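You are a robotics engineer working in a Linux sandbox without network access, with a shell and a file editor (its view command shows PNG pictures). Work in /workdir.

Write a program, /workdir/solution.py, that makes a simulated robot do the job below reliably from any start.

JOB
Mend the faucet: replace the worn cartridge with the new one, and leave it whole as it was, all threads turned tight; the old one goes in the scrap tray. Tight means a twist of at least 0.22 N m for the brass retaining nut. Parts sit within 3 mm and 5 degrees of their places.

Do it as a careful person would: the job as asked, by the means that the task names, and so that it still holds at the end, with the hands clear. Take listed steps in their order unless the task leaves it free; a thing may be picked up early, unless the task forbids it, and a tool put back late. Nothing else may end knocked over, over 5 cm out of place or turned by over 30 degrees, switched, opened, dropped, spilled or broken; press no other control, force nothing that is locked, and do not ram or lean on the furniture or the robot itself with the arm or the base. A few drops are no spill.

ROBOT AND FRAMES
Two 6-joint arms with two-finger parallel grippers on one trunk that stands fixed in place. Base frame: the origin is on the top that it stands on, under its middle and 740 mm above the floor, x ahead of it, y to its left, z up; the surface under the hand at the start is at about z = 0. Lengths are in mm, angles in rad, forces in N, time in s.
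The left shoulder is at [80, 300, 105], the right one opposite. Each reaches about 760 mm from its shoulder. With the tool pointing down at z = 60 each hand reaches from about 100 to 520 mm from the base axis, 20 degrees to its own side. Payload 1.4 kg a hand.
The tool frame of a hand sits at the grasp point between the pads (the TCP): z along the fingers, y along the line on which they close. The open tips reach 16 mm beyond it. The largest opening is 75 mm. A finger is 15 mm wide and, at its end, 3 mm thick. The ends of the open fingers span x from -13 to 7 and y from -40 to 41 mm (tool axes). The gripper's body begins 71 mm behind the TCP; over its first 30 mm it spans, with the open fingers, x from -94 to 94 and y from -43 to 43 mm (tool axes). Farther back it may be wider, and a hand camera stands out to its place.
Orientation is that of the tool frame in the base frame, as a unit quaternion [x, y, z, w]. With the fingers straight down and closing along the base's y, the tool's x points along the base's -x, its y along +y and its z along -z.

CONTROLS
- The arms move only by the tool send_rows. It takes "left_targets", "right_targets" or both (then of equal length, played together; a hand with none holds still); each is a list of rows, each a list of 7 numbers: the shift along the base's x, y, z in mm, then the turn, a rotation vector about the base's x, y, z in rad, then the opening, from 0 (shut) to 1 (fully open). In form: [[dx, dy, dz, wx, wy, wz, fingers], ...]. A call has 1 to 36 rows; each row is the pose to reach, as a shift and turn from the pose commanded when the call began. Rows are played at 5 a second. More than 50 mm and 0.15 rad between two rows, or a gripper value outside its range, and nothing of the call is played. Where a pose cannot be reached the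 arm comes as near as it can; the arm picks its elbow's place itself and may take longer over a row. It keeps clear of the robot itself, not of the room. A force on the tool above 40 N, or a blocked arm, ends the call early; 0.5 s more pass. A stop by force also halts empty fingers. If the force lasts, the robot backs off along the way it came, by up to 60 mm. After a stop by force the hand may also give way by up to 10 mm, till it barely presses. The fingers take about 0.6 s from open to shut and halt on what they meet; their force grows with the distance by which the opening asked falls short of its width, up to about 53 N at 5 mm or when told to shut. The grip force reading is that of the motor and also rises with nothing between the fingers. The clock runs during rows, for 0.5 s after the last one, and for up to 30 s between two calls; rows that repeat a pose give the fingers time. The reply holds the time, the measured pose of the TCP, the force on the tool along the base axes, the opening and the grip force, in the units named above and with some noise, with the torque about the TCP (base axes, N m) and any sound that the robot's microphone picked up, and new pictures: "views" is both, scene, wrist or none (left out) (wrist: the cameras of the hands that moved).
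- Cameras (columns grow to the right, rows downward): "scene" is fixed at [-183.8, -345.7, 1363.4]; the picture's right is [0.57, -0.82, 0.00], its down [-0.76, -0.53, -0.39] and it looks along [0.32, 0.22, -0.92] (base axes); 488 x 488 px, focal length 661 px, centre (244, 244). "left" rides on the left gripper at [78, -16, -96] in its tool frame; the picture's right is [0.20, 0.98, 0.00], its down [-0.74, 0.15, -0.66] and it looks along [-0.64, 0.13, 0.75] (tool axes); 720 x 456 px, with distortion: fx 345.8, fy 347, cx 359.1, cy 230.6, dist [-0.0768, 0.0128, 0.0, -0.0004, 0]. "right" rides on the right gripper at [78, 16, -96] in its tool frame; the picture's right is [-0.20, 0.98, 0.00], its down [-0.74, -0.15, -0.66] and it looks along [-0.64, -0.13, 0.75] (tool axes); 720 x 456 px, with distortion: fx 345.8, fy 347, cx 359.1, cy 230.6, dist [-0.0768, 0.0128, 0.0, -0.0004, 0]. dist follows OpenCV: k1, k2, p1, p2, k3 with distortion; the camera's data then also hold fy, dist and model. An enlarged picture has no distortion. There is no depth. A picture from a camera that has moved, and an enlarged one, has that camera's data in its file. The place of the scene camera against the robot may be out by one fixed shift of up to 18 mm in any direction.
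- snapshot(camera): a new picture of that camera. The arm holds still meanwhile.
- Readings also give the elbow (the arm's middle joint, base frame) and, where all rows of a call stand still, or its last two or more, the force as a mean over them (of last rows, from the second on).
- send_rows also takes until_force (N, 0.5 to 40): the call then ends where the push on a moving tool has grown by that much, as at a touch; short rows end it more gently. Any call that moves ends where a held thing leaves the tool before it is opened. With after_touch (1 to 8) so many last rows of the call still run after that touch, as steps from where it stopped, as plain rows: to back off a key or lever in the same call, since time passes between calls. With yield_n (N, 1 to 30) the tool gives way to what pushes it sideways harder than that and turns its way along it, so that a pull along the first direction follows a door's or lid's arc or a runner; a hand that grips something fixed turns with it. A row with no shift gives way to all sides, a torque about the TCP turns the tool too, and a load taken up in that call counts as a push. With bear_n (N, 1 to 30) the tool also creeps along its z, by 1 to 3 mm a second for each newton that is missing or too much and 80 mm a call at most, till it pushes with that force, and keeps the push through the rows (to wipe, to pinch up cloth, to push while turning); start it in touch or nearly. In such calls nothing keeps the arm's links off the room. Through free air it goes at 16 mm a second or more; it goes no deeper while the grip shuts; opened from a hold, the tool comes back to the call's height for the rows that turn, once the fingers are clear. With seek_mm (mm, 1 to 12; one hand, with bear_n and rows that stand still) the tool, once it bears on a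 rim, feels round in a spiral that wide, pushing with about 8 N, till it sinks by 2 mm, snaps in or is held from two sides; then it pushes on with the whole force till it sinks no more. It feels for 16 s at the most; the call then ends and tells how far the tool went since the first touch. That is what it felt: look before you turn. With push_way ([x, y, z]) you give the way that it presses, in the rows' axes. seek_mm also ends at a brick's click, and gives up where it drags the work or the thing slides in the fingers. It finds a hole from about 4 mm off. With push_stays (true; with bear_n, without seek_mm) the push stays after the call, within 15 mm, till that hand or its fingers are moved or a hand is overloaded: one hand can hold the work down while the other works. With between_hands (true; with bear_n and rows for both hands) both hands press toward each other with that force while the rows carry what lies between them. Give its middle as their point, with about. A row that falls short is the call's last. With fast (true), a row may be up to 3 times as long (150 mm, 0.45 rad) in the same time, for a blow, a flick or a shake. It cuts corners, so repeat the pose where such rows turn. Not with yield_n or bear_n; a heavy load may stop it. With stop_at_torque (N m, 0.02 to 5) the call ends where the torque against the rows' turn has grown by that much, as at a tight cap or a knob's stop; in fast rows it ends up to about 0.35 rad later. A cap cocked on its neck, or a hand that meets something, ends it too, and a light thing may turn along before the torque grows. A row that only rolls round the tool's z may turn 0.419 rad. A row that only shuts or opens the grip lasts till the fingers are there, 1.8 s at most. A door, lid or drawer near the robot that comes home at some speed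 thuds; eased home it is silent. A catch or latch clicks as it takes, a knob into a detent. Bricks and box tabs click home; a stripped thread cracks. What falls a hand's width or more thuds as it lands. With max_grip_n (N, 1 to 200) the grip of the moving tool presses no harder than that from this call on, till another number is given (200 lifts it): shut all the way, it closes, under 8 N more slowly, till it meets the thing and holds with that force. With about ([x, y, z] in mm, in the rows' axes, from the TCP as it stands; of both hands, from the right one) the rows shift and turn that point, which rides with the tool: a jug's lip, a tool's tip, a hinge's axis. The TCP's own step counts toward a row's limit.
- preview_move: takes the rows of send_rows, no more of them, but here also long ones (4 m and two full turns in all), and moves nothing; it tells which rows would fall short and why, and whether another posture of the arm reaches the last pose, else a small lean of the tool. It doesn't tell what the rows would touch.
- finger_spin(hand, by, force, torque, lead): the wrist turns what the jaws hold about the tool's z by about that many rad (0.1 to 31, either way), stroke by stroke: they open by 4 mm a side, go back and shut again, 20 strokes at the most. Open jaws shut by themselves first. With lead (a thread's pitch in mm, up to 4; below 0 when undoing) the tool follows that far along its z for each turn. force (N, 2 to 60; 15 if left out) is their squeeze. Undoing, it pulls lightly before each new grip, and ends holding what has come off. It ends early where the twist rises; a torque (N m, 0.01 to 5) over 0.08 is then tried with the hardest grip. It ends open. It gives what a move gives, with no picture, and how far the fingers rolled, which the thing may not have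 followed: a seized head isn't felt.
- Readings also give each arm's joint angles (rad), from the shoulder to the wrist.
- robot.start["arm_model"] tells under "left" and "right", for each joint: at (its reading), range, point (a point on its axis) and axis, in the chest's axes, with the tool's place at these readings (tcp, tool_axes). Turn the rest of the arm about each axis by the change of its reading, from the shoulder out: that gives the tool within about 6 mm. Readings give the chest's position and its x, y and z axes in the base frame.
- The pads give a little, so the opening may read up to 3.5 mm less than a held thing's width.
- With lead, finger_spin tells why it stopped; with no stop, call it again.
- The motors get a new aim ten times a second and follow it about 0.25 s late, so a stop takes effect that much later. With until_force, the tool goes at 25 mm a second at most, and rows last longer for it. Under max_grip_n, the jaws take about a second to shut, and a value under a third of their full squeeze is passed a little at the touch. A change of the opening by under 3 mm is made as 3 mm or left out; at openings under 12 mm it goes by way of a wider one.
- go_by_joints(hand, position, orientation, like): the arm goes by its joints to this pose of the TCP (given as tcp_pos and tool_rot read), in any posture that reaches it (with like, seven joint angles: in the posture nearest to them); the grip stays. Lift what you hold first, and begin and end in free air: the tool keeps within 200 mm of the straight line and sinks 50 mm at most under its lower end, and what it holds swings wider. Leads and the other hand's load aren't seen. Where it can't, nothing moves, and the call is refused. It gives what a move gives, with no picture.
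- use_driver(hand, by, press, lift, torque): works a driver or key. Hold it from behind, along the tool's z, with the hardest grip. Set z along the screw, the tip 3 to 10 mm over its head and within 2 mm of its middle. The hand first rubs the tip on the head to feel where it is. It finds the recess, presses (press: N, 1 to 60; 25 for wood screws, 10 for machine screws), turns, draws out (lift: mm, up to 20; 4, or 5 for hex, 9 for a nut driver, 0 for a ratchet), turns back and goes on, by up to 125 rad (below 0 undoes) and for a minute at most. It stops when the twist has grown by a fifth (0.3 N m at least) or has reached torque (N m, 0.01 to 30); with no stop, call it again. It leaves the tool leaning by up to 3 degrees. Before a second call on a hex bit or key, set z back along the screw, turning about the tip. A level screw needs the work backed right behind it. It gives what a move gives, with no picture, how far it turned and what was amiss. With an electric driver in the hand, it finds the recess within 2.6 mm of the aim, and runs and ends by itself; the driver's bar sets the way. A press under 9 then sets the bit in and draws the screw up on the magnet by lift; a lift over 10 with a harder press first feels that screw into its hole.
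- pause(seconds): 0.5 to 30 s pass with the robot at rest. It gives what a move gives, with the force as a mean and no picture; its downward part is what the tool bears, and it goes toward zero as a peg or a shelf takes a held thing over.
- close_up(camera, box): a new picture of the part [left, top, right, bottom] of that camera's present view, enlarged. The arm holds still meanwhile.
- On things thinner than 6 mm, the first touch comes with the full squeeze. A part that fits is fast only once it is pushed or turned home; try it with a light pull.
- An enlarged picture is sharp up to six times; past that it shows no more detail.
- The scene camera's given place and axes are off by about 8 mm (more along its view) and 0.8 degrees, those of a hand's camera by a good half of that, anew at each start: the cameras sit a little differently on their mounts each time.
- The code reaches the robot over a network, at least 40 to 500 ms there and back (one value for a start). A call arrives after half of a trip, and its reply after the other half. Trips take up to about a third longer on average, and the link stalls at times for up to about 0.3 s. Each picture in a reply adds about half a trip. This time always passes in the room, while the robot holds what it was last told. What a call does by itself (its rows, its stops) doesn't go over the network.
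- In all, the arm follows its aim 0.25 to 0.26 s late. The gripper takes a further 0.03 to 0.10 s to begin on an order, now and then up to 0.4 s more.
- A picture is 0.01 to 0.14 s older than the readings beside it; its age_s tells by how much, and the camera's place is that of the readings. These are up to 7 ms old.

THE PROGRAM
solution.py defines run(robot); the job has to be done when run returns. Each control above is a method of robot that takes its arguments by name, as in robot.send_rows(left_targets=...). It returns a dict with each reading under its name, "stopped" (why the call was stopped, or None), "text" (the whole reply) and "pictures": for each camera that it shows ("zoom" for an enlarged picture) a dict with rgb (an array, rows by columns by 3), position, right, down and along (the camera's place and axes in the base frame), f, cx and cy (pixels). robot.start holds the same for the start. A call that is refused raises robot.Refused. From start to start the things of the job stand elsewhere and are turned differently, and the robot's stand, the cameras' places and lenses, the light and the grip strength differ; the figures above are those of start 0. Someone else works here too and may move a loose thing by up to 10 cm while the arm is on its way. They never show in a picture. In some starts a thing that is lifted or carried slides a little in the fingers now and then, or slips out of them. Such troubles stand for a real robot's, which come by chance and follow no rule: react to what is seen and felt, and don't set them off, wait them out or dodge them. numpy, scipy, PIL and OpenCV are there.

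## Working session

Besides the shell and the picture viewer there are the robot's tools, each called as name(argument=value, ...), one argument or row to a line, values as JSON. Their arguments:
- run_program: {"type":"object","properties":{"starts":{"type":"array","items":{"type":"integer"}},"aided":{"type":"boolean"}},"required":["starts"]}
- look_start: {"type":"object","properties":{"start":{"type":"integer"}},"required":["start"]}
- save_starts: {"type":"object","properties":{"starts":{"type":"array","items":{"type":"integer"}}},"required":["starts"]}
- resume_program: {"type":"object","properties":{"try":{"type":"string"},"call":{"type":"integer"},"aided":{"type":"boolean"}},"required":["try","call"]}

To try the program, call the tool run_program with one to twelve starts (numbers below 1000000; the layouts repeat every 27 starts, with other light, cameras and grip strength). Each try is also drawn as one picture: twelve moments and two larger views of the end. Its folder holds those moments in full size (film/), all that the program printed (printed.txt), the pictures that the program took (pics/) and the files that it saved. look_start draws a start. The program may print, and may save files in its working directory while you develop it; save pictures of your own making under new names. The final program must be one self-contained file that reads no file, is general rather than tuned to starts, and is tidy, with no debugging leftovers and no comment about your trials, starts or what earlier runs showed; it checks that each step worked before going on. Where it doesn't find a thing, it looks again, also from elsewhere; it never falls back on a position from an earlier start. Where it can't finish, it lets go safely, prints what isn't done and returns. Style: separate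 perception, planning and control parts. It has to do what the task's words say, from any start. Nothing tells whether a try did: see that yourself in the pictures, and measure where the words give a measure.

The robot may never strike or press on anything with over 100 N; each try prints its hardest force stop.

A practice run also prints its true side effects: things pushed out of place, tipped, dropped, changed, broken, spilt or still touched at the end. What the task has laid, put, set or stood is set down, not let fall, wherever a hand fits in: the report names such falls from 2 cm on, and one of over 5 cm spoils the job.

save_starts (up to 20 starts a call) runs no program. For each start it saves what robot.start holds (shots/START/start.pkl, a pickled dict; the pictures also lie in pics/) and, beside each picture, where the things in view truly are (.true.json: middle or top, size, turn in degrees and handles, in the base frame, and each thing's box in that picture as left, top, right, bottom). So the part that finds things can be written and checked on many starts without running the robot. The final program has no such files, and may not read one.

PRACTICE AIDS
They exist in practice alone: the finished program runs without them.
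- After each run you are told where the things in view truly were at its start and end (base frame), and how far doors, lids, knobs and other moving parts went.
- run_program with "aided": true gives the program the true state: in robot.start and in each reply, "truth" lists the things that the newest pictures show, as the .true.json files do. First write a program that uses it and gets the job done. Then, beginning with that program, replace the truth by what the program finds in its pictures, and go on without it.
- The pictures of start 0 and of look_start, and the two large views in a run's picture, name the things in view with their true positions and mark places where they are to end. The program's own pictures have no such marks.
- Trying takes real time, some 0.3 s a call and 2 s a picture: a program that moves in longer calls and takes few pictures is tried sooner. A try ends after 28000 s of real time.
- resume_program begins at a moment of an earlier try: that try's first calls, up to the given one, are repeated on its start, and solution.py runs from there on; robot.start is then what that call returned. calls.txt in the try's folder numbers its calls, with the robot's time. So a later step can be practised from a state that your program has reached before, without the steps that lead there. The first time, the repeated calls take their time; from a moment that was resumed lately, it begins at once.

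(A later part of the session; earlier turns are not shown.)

```bash
cd /workdir; ls; ls src dev bak; wc -l src/*.py; cat dev/cfg.json; cat dev/build.sh
```

```text
__pycache__
bak
dev
m0.png
m1.png
m2.png
mont.py
pics
runs
shots
solution.py
src
start0
v.png
bak:
dbg.py
mock.py
src_029
src_032
src_033
src_034
src_035

dev:
all.py
build.sh
calls.py
cfg.json
ctl.py
dbg.py
dims.json
e1.py
e10.py
e11.py
e12.py
e13.py
e14.py
e15.py
e16.py
e2.py
e3.py
e4.py
e5.py
e6.py
e7.py
e8.py
e9.py
keep_024.py
kin.py
lg.sh
lib.py
lint.py
mk.sh
mock.py
mock0.py
mockdbg.py
mocks.sh
model.py
off.py
pics.py
show.py
slips.py
sub.py
t1.py
t10.py
t11.py
t12.py
t13.py
t14.py
t15.py
t16.py
t17.py
t18.py
t19.py
t2.py
t20.py
t21.py
t22.py
t23.py
t24.py
t25.py
t26.py
t3.py
t30.py
t31.py
t32.py
t4.py
t40.py
t41.py
t42.py
t43.py
t44.py
t45.py
t46.py
t47.py
t48.py
t49.py
t5.py
t50.py
t51.py
t52.py
t53.py
t54.py
t55.py
t56.py
t57.py
t58.py
t59.py
t6.py
t60.py
t61.py
t62.py
t63.py
t64.py
t65.py
t66.py
t67.py
t68.py
t69.py
t7.py
t70.py
t71.py
t72.py
t8.py
t9.py
taken
tr.sh
vis.py
x1.py
x2.py
x3.py
x_room.py

src:
a_geo.py
b_core.py
c_models.py
d_find.py
d_world.py
e_chain.py
f_plan.py
g_arm.py
h_job.py
  123 src/a_geo.py
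  298 src/b_core.py
   62 src/c_models.py
  199 src/d_find.py
  286 src/d_world.py
   86 src/e_chain.py
  318 src/f_plan.py
  193 src/g_arm.py
  574 src/h_job.py
 2139 total
{"drops":1,"chance":0.05,"toss":0.25,"share":0.6}
#!/bin/bash
cd /workdir; cat src/[a-h]_*.py "$@" > solution.py; python3 -m py_compile solution.py && wc -l solution.py
```

```bash
cd /workdir; cat src/d_world.py
```

```text
# ----------------------------------------------------------------------------
# Keeping track of where things are
# ----------------------------------------------------------------------------

class Part:
    """A part of the faucet, with what carries it: the faucet, the table, an arm, or None while it is lost.

    width    what the opening reads when the part is held
    tips     the height in its own frame that the fingertips stay above
    facings  the ways that a hand may face to hold it
    waist    the height and the width at which it is held when it has fallen over
    gates    the lifts above its seat at which it is lined up before it goes lower
    landing  the lift at which it comes to rest before it is pressed or turned home
    rest     how it stands on the table
    falls    the turns in degrees about x and y with which it may lie on a level top,
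    props    and those with which it may lean on something
    period   the turn in degrees about its z axis after which it looks the same
    wobble   how far it may be turned about its own axes from where it is thought to be
    tried    the poses of the hand that have failed to take it
    missed   the points at which it was thought to be but was not
    """

    facings, period = ALL_ROUND, 0
    falls, props = [(0, 0), (0, 90), (0, 180)], [(0, y) for y in (23, 45, 68, 113, 135, 158)]

    def __init__(self, name, colour, carrier):
        self.name, self.colour, self.carrier, self.local = name, colour, carrier, HOME
        self.tried, self.missed = [], []

    @property
    def pose(self):
        return self.carrier.pose @ self.local if self.carrier else self.local

    @property
    def middle(self):
        return carry(self.pose, middle_of(self.solids))

    @property
    def bulk(self):
        return self.bulk_at(self.pose)

    def bulk_at(self, pose):
        """The middle of the part's thickest piece."""
        return carry(pose, self.solids[0].middle)

    @property
    def lift(self):
        return self.local[2, 3]

    def put(self, carrier, pose):
        self.carrier, self.local = carrier, inverse(carrier.pose) @ pose if carrier else pose

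    def miss(self):
        self.missed.append(self.bulk)
        self.put(None, self.pose)

    def seat(self, faucet, lift=0.0, yaw=0.0):
        self.carrier, self.local = faucet, raised(turn(Z * yaw), lift)

    def guesses(self, pose, spread):
        """The pose, and its turns about each axis that it may be well off about."""
        turns = [0.75 * sign * far * axis for far, axis in zip(spread[3:], HOME[:3, :3]) for sign in (1, -1)
                 if far > 0.09]
        return [pose] + [pose @ turn(vector, middle_of(self.solids)) for vector in turns]

    def swivels(self):
        """The poses that the part takes when it is turned where it lies."""
        period = 360 if np.sin(tilt_of(self.pose)) > 0.1 else self.period
        return [turn(Z * yaw * DEG, self.bulk) @ self.pose for yaw in range(10, period, 10)]

    def stances(self, point, x, y):
        """The poses all round with the part's bulk at this point, turned by so many degrees about y and x."""
        yaws = np.arange(0, 360 if y % 180 else max(self.period, 1), 15) * DEG
        return [pose @ shift(-self.solids[0].middle)
                for pose in turns_of(shift(point) @ turn(X * x * DEG) @ turn(Y * y * DEG), yaws)]


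class Lever(Part):
    solids, width, tips, waist, gates, landing = LEVER, 34.6, 147, (150, 34.6), (19,), 2
    facings = np.add.outer((-90, 90), np.arange(-30, 31, 10)).ravel() * DEG
    rest, period, wobble = turn(X * 11 * DEG, -18 * Y) @ shift(-144 * Z), 360, (0.05, 0.05, 0.15)
    falls = [(6, 0), (6, 90), (0, 180), (6, 270)]
    props = [*itertools.product((-25, 30), (0, 90, 180, 270)), *itertools.product([0], (40, 140, 220, 320))]


class Dome(Part):
    solids, width, tips, waist, gates, landing = DOME, 48.4, 118.5, (122, 48.4), (48, 22), 1.5
    rest, wobble = shift(-115 * Z), (0.02, 0.02, 0.002)


class Nut(Part):
    solids, width, tips, waist, gates, landing = NUT, 31.4, 124.5, (116, 36.8), (52, 29), 6
    facings = np.arange(30, 360, 60) * DEG
    rest, period, wobble = shift(-111 * Z), 60, (0.02, 0.02, 0.45)


class Cartridge(Part):
    solids, width, tips, waist, gates, landing = CARTRIDGE, 22.7, 124.5, (101, 32.6), (52, 35), 4
    rest, falls, wobble = shift(-77 * Z), Part.falls[:2], (0.2, 0.2, 0.002)


class Table:
    """The table top, with the grid cells that are not free. It carries whatever lies loose."""

    pose, taken = HOME, None


class Faucet:
    """The faucet's pose: `pose` as the last sight showed it, and `steady` from a Kalman filter
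    that also learns the joint offsets of the arms from all sights of it."""

    TOP = shift(Z * 130)
    NOISE = np.diag(np.square([1.5] * 3 + [0.008] * 3))

    def __init__(self, chains):
        self.chains, self.lost = chains, True
        self.pose = self.steady = self.covariance = None

    def restart(self, sight, seen):
        self.steady, self.lost = shift(place(seen) * (1, 1, 0)) @ turn(Z * yaw_of(seen)), False
        self.covariance = np.diag(np.square([0.03] * 6 * len(self.chains) + [40, 40, 0.1]))
        self.update(sight, seen)

    def update(self, sight, seen):
        chain, before = sight.camera.chain, sight.tool
        first = 6 * self.chains.index(chain)
        slope = np.zeros((6, len(self.covariance)))
        slope[:, first:first + 6] = -chain.jacobian(sight.joints, place(seen @ self.TOP))
        slope[[0, 1, 5], [-3, -2, -1]] = 1
        self.covariance[-3:, -3:] += np.diag(np.square([0.3, 0.3, 0.002]))
        gain = self.covariance @ slope.T @ inverse(slope @ self.covariance @ slope.T + self.NOISE)
        step = gain @ difference(seen @ self.TOP, self.steady @ self.TOP)
        self.covariance -= gain @ slope @ self.covariance
        for each, change in zip(self.chains, step[:-3].reshape(-1, 6)):
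            each.offsets += change
        self.steady = moved(self.steady, [*step[-3:-1], 0, 0, 0, step[-1]])
        self.pose = sight.tool @ inverse(before) @ seen


class World:
    """All that is known of the things on the table."""

    SURE = 0.45     # share of a thing's outline that has to be found
    CLEAR = 0.65    # share that leaves no doubt

    def __init__(self, chains):
        self.chains, self.faucet, self.table, self.tray = chains, Faucet(chains), Table(), None
        self.lever, self.dome = Lever("lever", CHROME, self.faucet), Dome("dome", CHROME, self.faucet)
        self.nut, self.worn = Nut("nut", BRASS, self.faucet), Cartridge("worn cartridge", BROWN, self.faucet)
        self.new = Cartridge("new cartridge", BLUE, None)
        self.parts = [self.lever, self.dome, self.nut, self.worn, self.new]

    def bodies(self, without=()):
        """The faucet and the parts as (solids, pose)."""
        parts = [(part.solids, part.pose) for part in self.parts if part.carrier and part not in without]
        return parts + ([] if self.faucet in without else [(FAUCET, self.faucet.pose)])

    def assembly(self):
        """The parts that are known to sit in their very places, and their solids with the faucet's."""
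        home = [part for part in (self.lever, self.dome, self.worn, self.new)
                if part.carrier is self.faucet and np.allclose(part.local, HOME)]
        return home, sum((part.solids for part in home), FAUCET)

    def is_on_faucet(self, point):
        x, y, z = carry(inverse(self.faucet.pose), point)
        return np.hypot(x, y) < 60 and z > 85

    def is_in_tray(self, point):
        return self.tray is not None and np.all(np.abs(carry(inverse(self.tray), point)) < (45, 65, 40))

    def is_free(self, point):
        """Whether the bulk of a part can be at this point."""
        gaps = [solid.distance(carry(inverse(pose), point)) for solids, pose in self.bodies() for solid in solids]
        return self.is_on_faucet(point) or (point[2] > -8 and min(gaps) > -4)

    def found(self, part, pose):
        """Note where a lost part has turned up: loose, or back in its place."""
        local = inverse(self.faucet.pose) @ pose
        x, y, z = part.bulk_at(local) - part.bulk_at(HOME)
        if np.hypot(x, y) < 6 and abs(z) < 14 and tilt_of(local) < 0.15:
            part.seat(self.faucet, max(z, 0.1), yaw_of(local))
        else:
            part.put(self.table, pose)

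    def lose(self, part):
        """Note that a part is not where it was thought to be."""
        if part.carrier is self.faucet:
            self.faucet.lost = True
        else:
            part.miss()

    def spot_faucet(self, sights):
        pose, share, sight = find_faucet(sights, self.assembly()[1])
        if share < self.SURE:
            raise Trouble("the faucet is not to be seen")
        self.faucet.restart(sight, pose)

    def map_table(self, sights):
        """Note the clutter and the tray, and about where the new cartridge is if that is not known."""
        self.table.taken, self.tray = clutter(sights), find_tray(sights)
        for spot in spots_in(np.any([coloured_cells(sight, BLUE) for sight in sights], 0))[:1]:
            if not self.new.carrier:
                self.new.put(None, shift(spot) @ self.new.rest)

    def see_faucet(self, sight, rough=False):
        """Correct the faucet's pose and the arm's joint offsets. Returns whether it was seen."""
        (home, solids), expected = self.assembly(), self.faucet.steady
        others = self.bodies(without=[self.faucet, *home])
        fit = HOME, 0.0
        if not rough:
            fit = sight.locate(solids, [expected], 8, 4, [3, 3, 2, 0.015, 0.015, 0.02], others)
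        if fit[1] < self.SURE:
            tilts = itertools.product((-4, 0, 4), (-4, 0, 4), (-8, -4, 0, 4, 8))
            guesses = [turn(np.multiply(tilt, DEG), place(expected @ Faucet.TOP)) @ expected for tilt in tilts]
            fit = sight.locate(solids, guesses, 36, 24, ROUGH, others, tries=6)
        if fit[1] >= self.SURE:
            self.faucet.update(sight, fit[0])
        return fit[1] >= self.SURE

    def see(self, part, sight):
        """Correct a part's pose. Returns whether it was seen about where it was thought to be."""
        if part.carrier is self.faucet:
            return self.see_faucet(sight)
        fit, swivels, others = (HOME, 0.0), [], self.bodies(without=[part])
        if part.carrier is self.table:
            spread, swivels = [20, 20, 5, *part.wobble], part.swivels()
            fit = sight.locate(part.solids, part.guesses(part.pose, spread), 30, 8, spread, others)
        elif part.carrier.camera is sight.camera:
            spread = [2.5, 2.5, 2.5, 0.1, 0.1, min(part.wobble[2], 0.08)]
            fit = sight.locate(part.solids, part.guesses(part.pose, spread), 10, 8, spread, others)
        if fit[1] < self.CLEAR:
            spread = [20, 20, 12, 0.25, 0.25, part.wobble[2]]
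            guesses = part.guesses(part.pose, spread) + swivels
            wider = sight.locate(part.solids, guesses, 30, 20, spread, others, tries=5)
            fit = wider if wider[1] > fit[1] + 0.04 else fit
        if fit[1] >= self.SURE:
            part.put(part.carrier, fit[0])
        return fit[1] >= self.SURE

    def gauge(self, part, sight):
        """How high a part on the faucet sits above its seat, and how it is turned there."""
        spread = [0.1, 0.1, 4, 0.005, 0.005, part.wobble[2]]
        level = self.faucet.pose @ turn(Z * yaw_of(part.local))
        guesses = [guess for lift in (0, 3, 6) for guess in part.guesses(raised(level, lift), spread)]
        pose, share = sight.locate(part.solids, guesses, 0, 0, spread, self.bodies(without=[part]))
        if share < 0.7 * self.SURE:
            part.miss()
            raise Trouble(f"the {part.name} is not to be seen on the faucet")
        local = inverse(self.faucet.pose) @ pose
        return local[2, 3], yaw_of(local)

    def suspects(self, part, sight, earlier):
        """Points in a sight where a lost part may be, those nearest to where it was first."""
        view, cells = sight.views[0], coloured_cells(sight, part.colour) & (GRID[..., 0] < 500)
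        if part is not self.new:
            cells &= changed_cells(sight, earlier)
        known = [*self.bodies(without=[self.faucet]), ([BODY, SPOUT], self.faucet.pose)]
        cells[cells] = ~hidden_by(known, GRID[cells], view.eye)
        points = []
        for pixel in map(view.project, spots_in(cells)):
            on_slab = SLAB.distance(carry(inverse(self.faucet.pose), view.at_height(pixel, 30) - Z)) < 0
            points.append(view.at_height(pixel, 18 + 30 * on_slab))
        return sorted(points, key=lambda point: np.linalg.norm(point - part.bulk))

    def identify(self, part, sights, point):
        """The likeliest pose of a lost part near a point, as two sights show it: (pose, share of outline found)."""
        spread, others, fits = [15, 15, 15, 0.15, 0.15, part.wobble[2]], self.bodies(), [(None, 0.0)]
        for ways, doubt in ((part.falls, 0.0), (part.props, 0.04)):
            for way, (first, second) in itertools.product(ways, (sights, sights[::-1])):
                fit = first.locate(part.solids, part.stances(point, *way), 28, 20, spread, others, tries=2)
                check = second.locate(part.solids, fit[:1], 10, 10, spread, others)
                colour = max(sight.colour_share(part.colour, part.solids, fit[0], others) for sight in sights)
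                if colour > 0.3 and self.is_free(bulk := part.bulk_at(fit[0])):
                    misses = min(sum(np.linalg.norm(bulk - each) < 15 for each in part.missed), 3)
                    fits.append((best_of([fit, check])[0], (fit[1] + check[1]) / 2 - doubt - 0.05 * misses))
            if best_of(fits)[1] > self.CLEAR + 0.05:
                break
        return best_of(fits)

    def novelty(self, part, pose, sight, earlier):
        """What it adds to a fit's share that its outline shows in a sight, and not in an earlier one from there."""
        now, then = (each.locate(part.solids, [pose], 10, 8, [8] * 3 + [0.05] * 3, self.bodies())[1]
                     for each in (sight, earlier))
        return np.clip(0.4 * (now - then - 0.15), 0, 0.1)
```

```bash
cd /workdir; cat src/f_plan.py
```

```text
PAD = np.array([0.0, 0.0, 10.0])     # where the pads take hold, in the tool frame
HAND_BALLS = np.array([(x, side * y, z, radius) for side in (1, -1) for x, y, z, radius in [
    (82, 16, -104, 26), (0, 0, -110, 45), (0, 0, -180, 45), (0, 42, -54, 12), (-58, 42, -56, 12),
    (-45, 18, -88, 18), (-77, 18, -88, 18), (-92, 30, -73, 3), (92, 35, -84, 3)]])
FINGER_POINTS = [(x, y, z) for xs, y, z in [((-7, 7), 3, 15), ((-17, 7), 5, 2), ((-28, -10, 7), 8, -12),
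                                            ((-42, -17, 7), 15, -28), ((-56, -25, 7), 22, -45)] for x in xs]
TRAVEL_HEIGHT = 215
# From where an arm looks the table over: its azimuth in degrees, and to which side its camera faces.
STATIONS = [(60, -1), *((azimuth, 1) for azimuth in range(60, -61, -20)), (-55, -1)]
WORK_DEPTH = 450    # farther ahead than this, the hand comes near what stands behind the work
SLACKS = 0, 9, 17   # mm by which the hand's generous balls are shrunk: as a rule, and where nothing else will do
PLAY = 28           # mm by which the fingers open wider than a part


class Grip:
    """A way to hold a part: the pads' pose in the part's frame, the width between them,
    and by how much that may turn out otherwise."""

    def __init__(self, pads, width, leeway=2.5):
        self.tool, self.width, self.leeway = pads @ shift(-PAD), width, leeway


def upright_grips(part, leans=(0, 4, 8, 12, 16, 20, 25, 30, 35, 40)):
    return [Grip(hand_pose(Z * (part.tips + 5 * np.cos(lean) + 7.5 * np.sin(lean)), facing, lean), part.width)
            for lean in np.multiply(leans, DEG) for facing in part.facings]


def tipping_grips(part):
    """Grips on a lying cartridge's neck that also suit it standing."""
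    return [Grip(hand_pose(Z * 127.5, facing, -54 * DEG), part.width) for facing in ALL_ROUND]


def waist_grips(part):
    """Grips from the side or from beneath, for a part that has fallen over."""
    height, width = part.waist
    return [Grip(hand_pose(Z * height, facing, sign * lean), width)
            for lean in np.arange(60, 151, 15) * DEG for sign in (1, -1) for facing in ALL_ROUND]


def rough_grips(part):
    """Grips from above on a part's waist, however it lies. They serve to shift it to a roomier place."""
    points, grips = np.vstack([solid.edges(1000 * X)[:, :3] for solid in part.solids]), []
    for facing, lean in itertools.product(ALL_ROUND, (0, 0.25, 0.5)):
        pads = inverse(part.pose) @ hand_pose(carry(part.pose, Z * part.waist[0]), facing, lean)
        x, y, _ = np.abs(carry(inverse(pads), points)).T
        if (width := 2 * y[x < 14].max()) < 56:
            grips.append(Grip(pads, width, width - 12))
    return grips


def obstacles_for(world, part=None):
    robot = [([POLE], HOME)] + [([PEDESTAL], shift(chain.base)) for chain in world.chains]
    tray = [] if world.tray is None else [(TRAY, world.tray)]
    return robot + tray + [([NOZZLE], world.faucet.pose)] + world.bodies(without=[part])


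def clearance(tool, obstacles, slack=0):
    """The gap between the hand, without its fingertips, and the table or an obstacle."""
    centres = carry(tool, HAND_BALLS[:, :3])
    gaps = [centres[:, 2]]
    for solids, pose in obstacles:
        local = carry(inverse(pose), centres)
        gaps += [solid.distance(local) for solid in solids]
    return (np.min(gaps, 0) - np.maximum(HAND_BALLS[:, 3] - slack, 0)).min()


def finger_clearance(tool, opening, obstacles):
    """The gap between the open fingers and an obstacle."""
    points = carry(tool, [(x, side * (opening / 2 + y), z) for side in (1, -1) for x, y, z in FINGER_POINTS])
    return min(solid.distance(carry(inverse(pose), points)).min() for solids, pose in obstacles for solid in solids)


def is_roomy(tool, obstacles):
    """Whether the wide open hand is well clear of everything, and can swing round beside the robot's post."""
    return (np.hypot(*carry(tool, -100 * Z)[:2]) > 160 and clearance(tool, obstacles) > 25
            and finger_clearance(tool, 75, obstacles) > 25)


def overreach(tool):
    """How far the hand stands out beyond the depth of the work."""
    return max(np.max(carry(tool, HAND_BALLS[:, :3])[:, 0] + HAND_BALLS[:, 3]) - WORK_DEPTH, 0)


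def strain(chain, tool, obstacles, slack=0):
    """How awkward it is to go straight up from this pose; infinite where it cannot be done."""
    tools, lean = [tool, raised(tool, 30)], np.arccos(np.clip(-tool[2, 2], -1, 1))
    if lean > 1 or abs(tool[2, 1]) > 0.2 or (margin := min(map(chain.margin, tools))) < 0.06:
        return np.inf
    if (gap := min(clearance(each, obstacles, slack) for each in tools)) < 5:
        return np.inf
    return (0.5 * lean + 0.1 * abs(chain.joints_for(tool)[5]) + 2 * max(0.12 - margin, 0)
            + 0.01 * max(25 - gap, 0) + 0.01 * overreach(tool))


def finger_room(part, grip, obstacles):
    """How wide the fingers open to take a part, and the gap that this leaves them to it and to its neighbours."""
    ways = []
    for play in (PLAY, 18, 11):
        opening = min(grip.width + play, 75)
        ways.append((opening, min(finger_clearance(part.pose @ grip.tool, opening, obstacles), play / 2 - 2)))
        if ways[-1][1] > 5 or isinstance(part.carrier, Faucet):
            break
    return best_of(ways)


def taking_strain(world, chain, part, grip, slack):
    """The strain of taking a part where it is, where the open fingers need room too."""
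    tool, obstacles = part.pose @ grip.tool, obstacles_for(world, part)
    cost = strain(chain, tool, obstacles, slack)
    if part.carrier is world.table and np.isfinite(cost):
        cost += 0.08 * max(6 - finger_room(part, grip, obstacles)[1], 0)
    return cost


def free_places(world, chain, part, rest):
    """Poses of the part on bare table near the arm; the roomy ones, and those handy for its next use, first."""
    x, y = GRID[..., 0], np.abs(GRID[..., 1])
    free = ~world.table.taken & (x < WORK_DEPTH)
    for other in world.parts:
        if other.carrier is world.table and other is not part:
            for solid in other.solids:
                free &= np.linalg.norm((GRID - carry(other.pose, solid.middle))[..., :2], axis=2) > 36
    room = CELL * cv2.distanceTransform(np.pad(free, 1).astype(np.uint8), cv2.DIST_L2, 5)[1:-1, 1:-1]
    _, patches = cv2.connectedComponents((room > 12).astype(np.uint8))
    ahead = (np.abs(GRID - chain.base - 220 * X) < (100, 130, 1)).all(-1)
    out = np.linalg.norm(GRID - chain.base, axis=2)
    usable = np.isin(patches, patches[ahead & (room > 12)]) & (room > 30) & (out > 170) & (out < 390)
    usable &= np.hypot(x, y) > 210
    use = place(world.tray if part is world.worn else world.faucet.pose)
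    user = min((each.base for each in world.chains), key=lambda base: np.linalg.norm(base - use))
    score = np.minimum(room, 60) - 0.15 * np.abs(np.linalg.norm(GRID - user, axis=2) - 250)
    score -= 0.1 * np.maximum(y - 420, 0) + 0.2 * np.maximum(np.abs(x - 260) - 70, 0)
    score[~usable] = -np.inf
    poses = []
    while len(poses) < 100 and np.isfinite(score.max()):
        spot = GRID[np.unravel_index(score.argmax(), score.shape)]
        score[np.linalg.norm(GRID - spot, axis=2) < 40] = -np.inf
        for pose in turns_of(shift(spot), ALL_ROUND):
            cells = (carry(pose @ rest, [solid.middle for solid in part.solids]) - GRID[0, 0])[:, :2] / CELL
            if sample(room, cells[None]).min() > 26:
                poses.append(pose @ rest)
    return poses


class Move:
    """An arm takes a part by a grip, to bring it to a goal or, without one, to the other hand."""

    def __init__(self, cost, chain, grip, goal=None):
        self.cost, self.chain, self.grip, self.goal = cost, chain, grip, goal


def takes_of(world, part, grips, slack):
    """The ways for either arm to take a part by one of the grips, the easiest first.
    A grip like one that has failed comes late, and is left out once it has failed twice."""
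    takes = []
    for grip in grips:
        failures = sum(are_alike(part.pose @ grip.tool, tool) for tool in part.tried)
        if failures < 2:
            takes += [Move(taking_strain(world, chain, part, grip, slack) + failures, chain, grip)
                      for chain in world.chains]
    return sorted((take for take in takes if np.isfinite(take.cost)), key=lambda take: take.cost)


def easiest_move(world, part, takes, goals_of):
    """The easiest move from one of the takes to one of `goals_of(chain)`, or None."""
    obstacles, best, goals = obstacles_for(world, part), Move(np.inf, None, None), {}
    for take in takes:
        if take.cost >= best.cost:
            break
        if take.chain not in goals:
            goals[take.chain] = goals_of(take.chain)
        for rank, goal in enumerate(goals[take.chain]):
            cost = take.cost + strain(take.chain, goal @ take.grip.tool, obstacles) + 0.001 * rank
            if cost < best.cost:
                best = Move(cost, take.chain, take.grip, goal)
    return best if best.chain else None


def plan_move(world, part, goals):
    """The next move with a part: to one of the goals if that can be done, else to a better place or stance."""
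    obstacles, upright = obstacles_for(world, part), upright_grips(part)

    def suits(chain, grip, pose):
        return np.isfinite(strain(chain, pose @ grip.tool, obstacles))

    def standing(chain):
        places = free_places(world, chain, part, part.rest)
        onward = [(each, grip) for each in world.chains for grip in upright
                  if any(suits(each, grip, goal) for goal in goals)]
        return [pose for pose in places if not onward or any(suits(*way, pose) for way in onward)]

    def lying(chain):
        places = free_places(world, chain, part, shift(17 * Z) @ turn(Y * np.pi / 2) @ shift(-110 * Z))
        return [pose for pose in places if any(suits(chain, grip, pose) and chain.margin(pose @ grip.tool) > 0.25
                                               for grip in tipping_grips(part))]

    def as_it_is(chain):
        return free_places(world, chain, part, shift(22 * Z - part.bulk) @ part.pose)

    options = [(upright, lambda chain: goals), (upright, standing)] if tilt_of(part.pose) < 1.2 else []
    if isinstance(part, Cartridge):
        options += [(tipping_grips(part), standing), (waist_grips(part), lying)]
    for slack in SLACKS:
        for grips, goals_of in options:
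            if move := easiest_move(world, part, takes_of(world, part, grips, slack), goals_of):
                return move
        takes = takes_of(world, part, waist_grips(part), slack)
        takes.sort(key=lambda take: take.cost - 0.1 * min(taking_over(part, take.grip.tool)[0], 8))
        for take in takes[:12]:
            if plan_hand_over(world, part, take.grip.tool, take.chain):
                return take
        if slack and (move := easiest_move(world, part, takes_of(world, part, rough_grips(part), slack), as_it_is)):
            return move
    raise Trouble(f"the {part.name} is out of reach")


def taking_over(part, held):
    """The widest gap that a hand can keep from one that holds a part, and the grips from the top that keep it."""
    shut, opened = ([(fingers(part.waist[1] + play), held)] for play in (0, PLAY))

    def gap(grip):
        centres = [carry(tool, HAND_BALLS[:, :3]) for tool in (held, grip.tool)]
        bodies = np.linalg.norm(centres[0][:, None] - centres[1], axis=2) - HAND_BALLS[:, 3] - HAND_BALLS[:, 3:]
        return min(finger_clearance(grip.tool, grip.width + PLAY, shut),
                   finger_clearance(grip.tool, grip.width, shut + opened), bodies.min() / 5)

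    grips = upright_grips(part, leans=[0])
    gaps = np.array([gap(grip) for grip in grips])
    return gaps.max(), list(itertools.compress(grips, gaps > min(gaps.max() - 1, 8)))


def plan_hand_over(world, part, held, giver):
    """Where an arm whose tool is at `held` on a part holds it up, and the other arm's grip; or None."""
    taker = next(chain for chain in world.chains if chain is not giver)
    obstacles, grips, best, way = obstacles_for(world, part), taking_over(part, held)[1], 0.12, None

    def ease(chain, tool):
        margin = min(chain.margin(tool), chain.margin(tool @ shift(-90 * Z)))
        return min(margin, clearance(tool, obstacles) / 100) if margin > best else margin

    spots = itertools.product((240, 310), (-60, 0, 60), (280,))
    for spot, swing, slope, roll in itertools.product(spots, (60, 90, 120), (30, 60, 75, 90, 120), ALL_ROUND):
        pose = turn(Z * np.sign(taker.base[1]) * swing * DEG) @ turn(Y * slope * DEG) @ turn(Z * roll)
        pose = shift(spot) @ pose @ shift(-part.solids[0].middle)
        giving = ease(giver, pose @ held)
        for grip in grips if giving > best else ():
            if (both := min(giving, ease(taker, pose @ grip.tool))) > best:
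                best, way = both, (pose, grip)
    return way


def turning_pose(part, facing):
    """The hand straight above a part on the faucet, to turn it."""
    return hand_pose(carry(part.pose, Z * (part.tips + 5.5)), facing) @ shift(-PAD)


def turning_range(chain, part, obstacles):
    """The widest range of facings through which the hand can turn a part on the faucet."""
    facings = chain.outward(part.middle) + np.arange(-105, 106, 5) * DEG
    tight = [clearance(turning_pose(part, facing), obstacles) < 12 for facing in facings]
    blocked = [-1, *np.flatnonzero(tight), len(facings)]
    widest = np.argmax(np.diff(blocked))
    if blocked[widest + 1] - blocked[widest] < 15:
        raise Trouble(f"there is no room to turn the {part.name}")
    return facings[blocked[widest] + 1], facings[blocked[widest + 1] - 1]


def way_up(pose):
    """Poses from this one straight up into the free air above everything."""
    rise = max(TRAVEL_HEIGHT - pose[2, 3], 0)
    return [raised(pose, lift) for lift in np.linspace(0, rise, int(np.ceil(rise / 35)) + 1)]


def way_across(chain, *ends):
    """Poses to pass between two poses in the free air, so that the hand neither sinks nor meets the robot's post."""
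    def way(*poses):
        joints = [chain.joints_for(chain.within_reach(pose)) for pose in poses]
        return [chain.pose_at(each) for each in np.linspace(*joints, 8)]

    outer, corners = np.sign(chain.base[1]), []
    if min(clearance(pose, [([POLE], HOME)]) for pose in way(*ends)) < 10:
        corners = [turn(Z * max(-outer * chain.outward(place(end)) - 0.8, 0) * outer, chain.base) @ end for end in ends]
    low = [way_up(pose)[-1] for pose in way(*corners or ends)[1:-1] if pose[2, 3] < TRAVEL_HEIGHT - 6]
    return corners[:1] + low + corners[1:]


def viewpoints(world, chain, eye, point, stations):
    """Two poses from which a camera at `eye` on the hand sees a point from different sides.
    They are aimed at the point, or else taken from the stations."""
    obstacles, poses = obstacles_for(world), [station.tool for station in stations if station.shows(point)]
    tangent, hand = heading(chain.outward(point) - np.pi / 2), [*fingers(75), HOUSING]
    for facing, lean, out, rise in itertools.product(ALL_ROUND, (0, -0.2, -0.4), (0, 0.25, 0.5), (60, 85, 130, 190)):
        pose = turn(tangent * out) @ hand_pose(0, facing, lean)
        back = carry(pose, eye)
        pose = shift(point + back * rise / back[2]) @ pose
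        if 130 < pose[2, 3] < 250 and chain.margin(pose) > 0.05 and is_roomy(pose, obstacles):
            poses.append(pose)

    def cost(pose):
        around, back = point + 15 * np.array([X + Z, Y + Z, Z - X, Z - Y]), unit(carry(pose, eye) - point)
        askance = 1 - back @ unit(pose[:3, :3] @ eye)
        return (hidden_by([*obstacles, (hand, pose)], around, carry(pose, eye)).mean() + 3 * abs(back[2] - 0.8)
                + 4 * askance + 0.01 * overreach(pose))

    if not poses:
        return []
    costs = np.array([cost(pose) for pose in poses])
    first = poses[costs.argmin()]
    apart = [min(np.linalg.norm(turn_between(carry(pose, eye) - point, carry(first, eye) - point)), 1)
             for pose in poses]
    return [first, poses[np.argmin(costs - 2 * np.array(apart))]]


def overview_pose(chain, azimuth, out, sense):
    """The hand high up with its camera looking down on the table beside it."""
    return hand_pose(chain.base + out * heading(azimuth) + 225 * Z, azimuth + sense * np.pi / 2, -25 * DEG)
```

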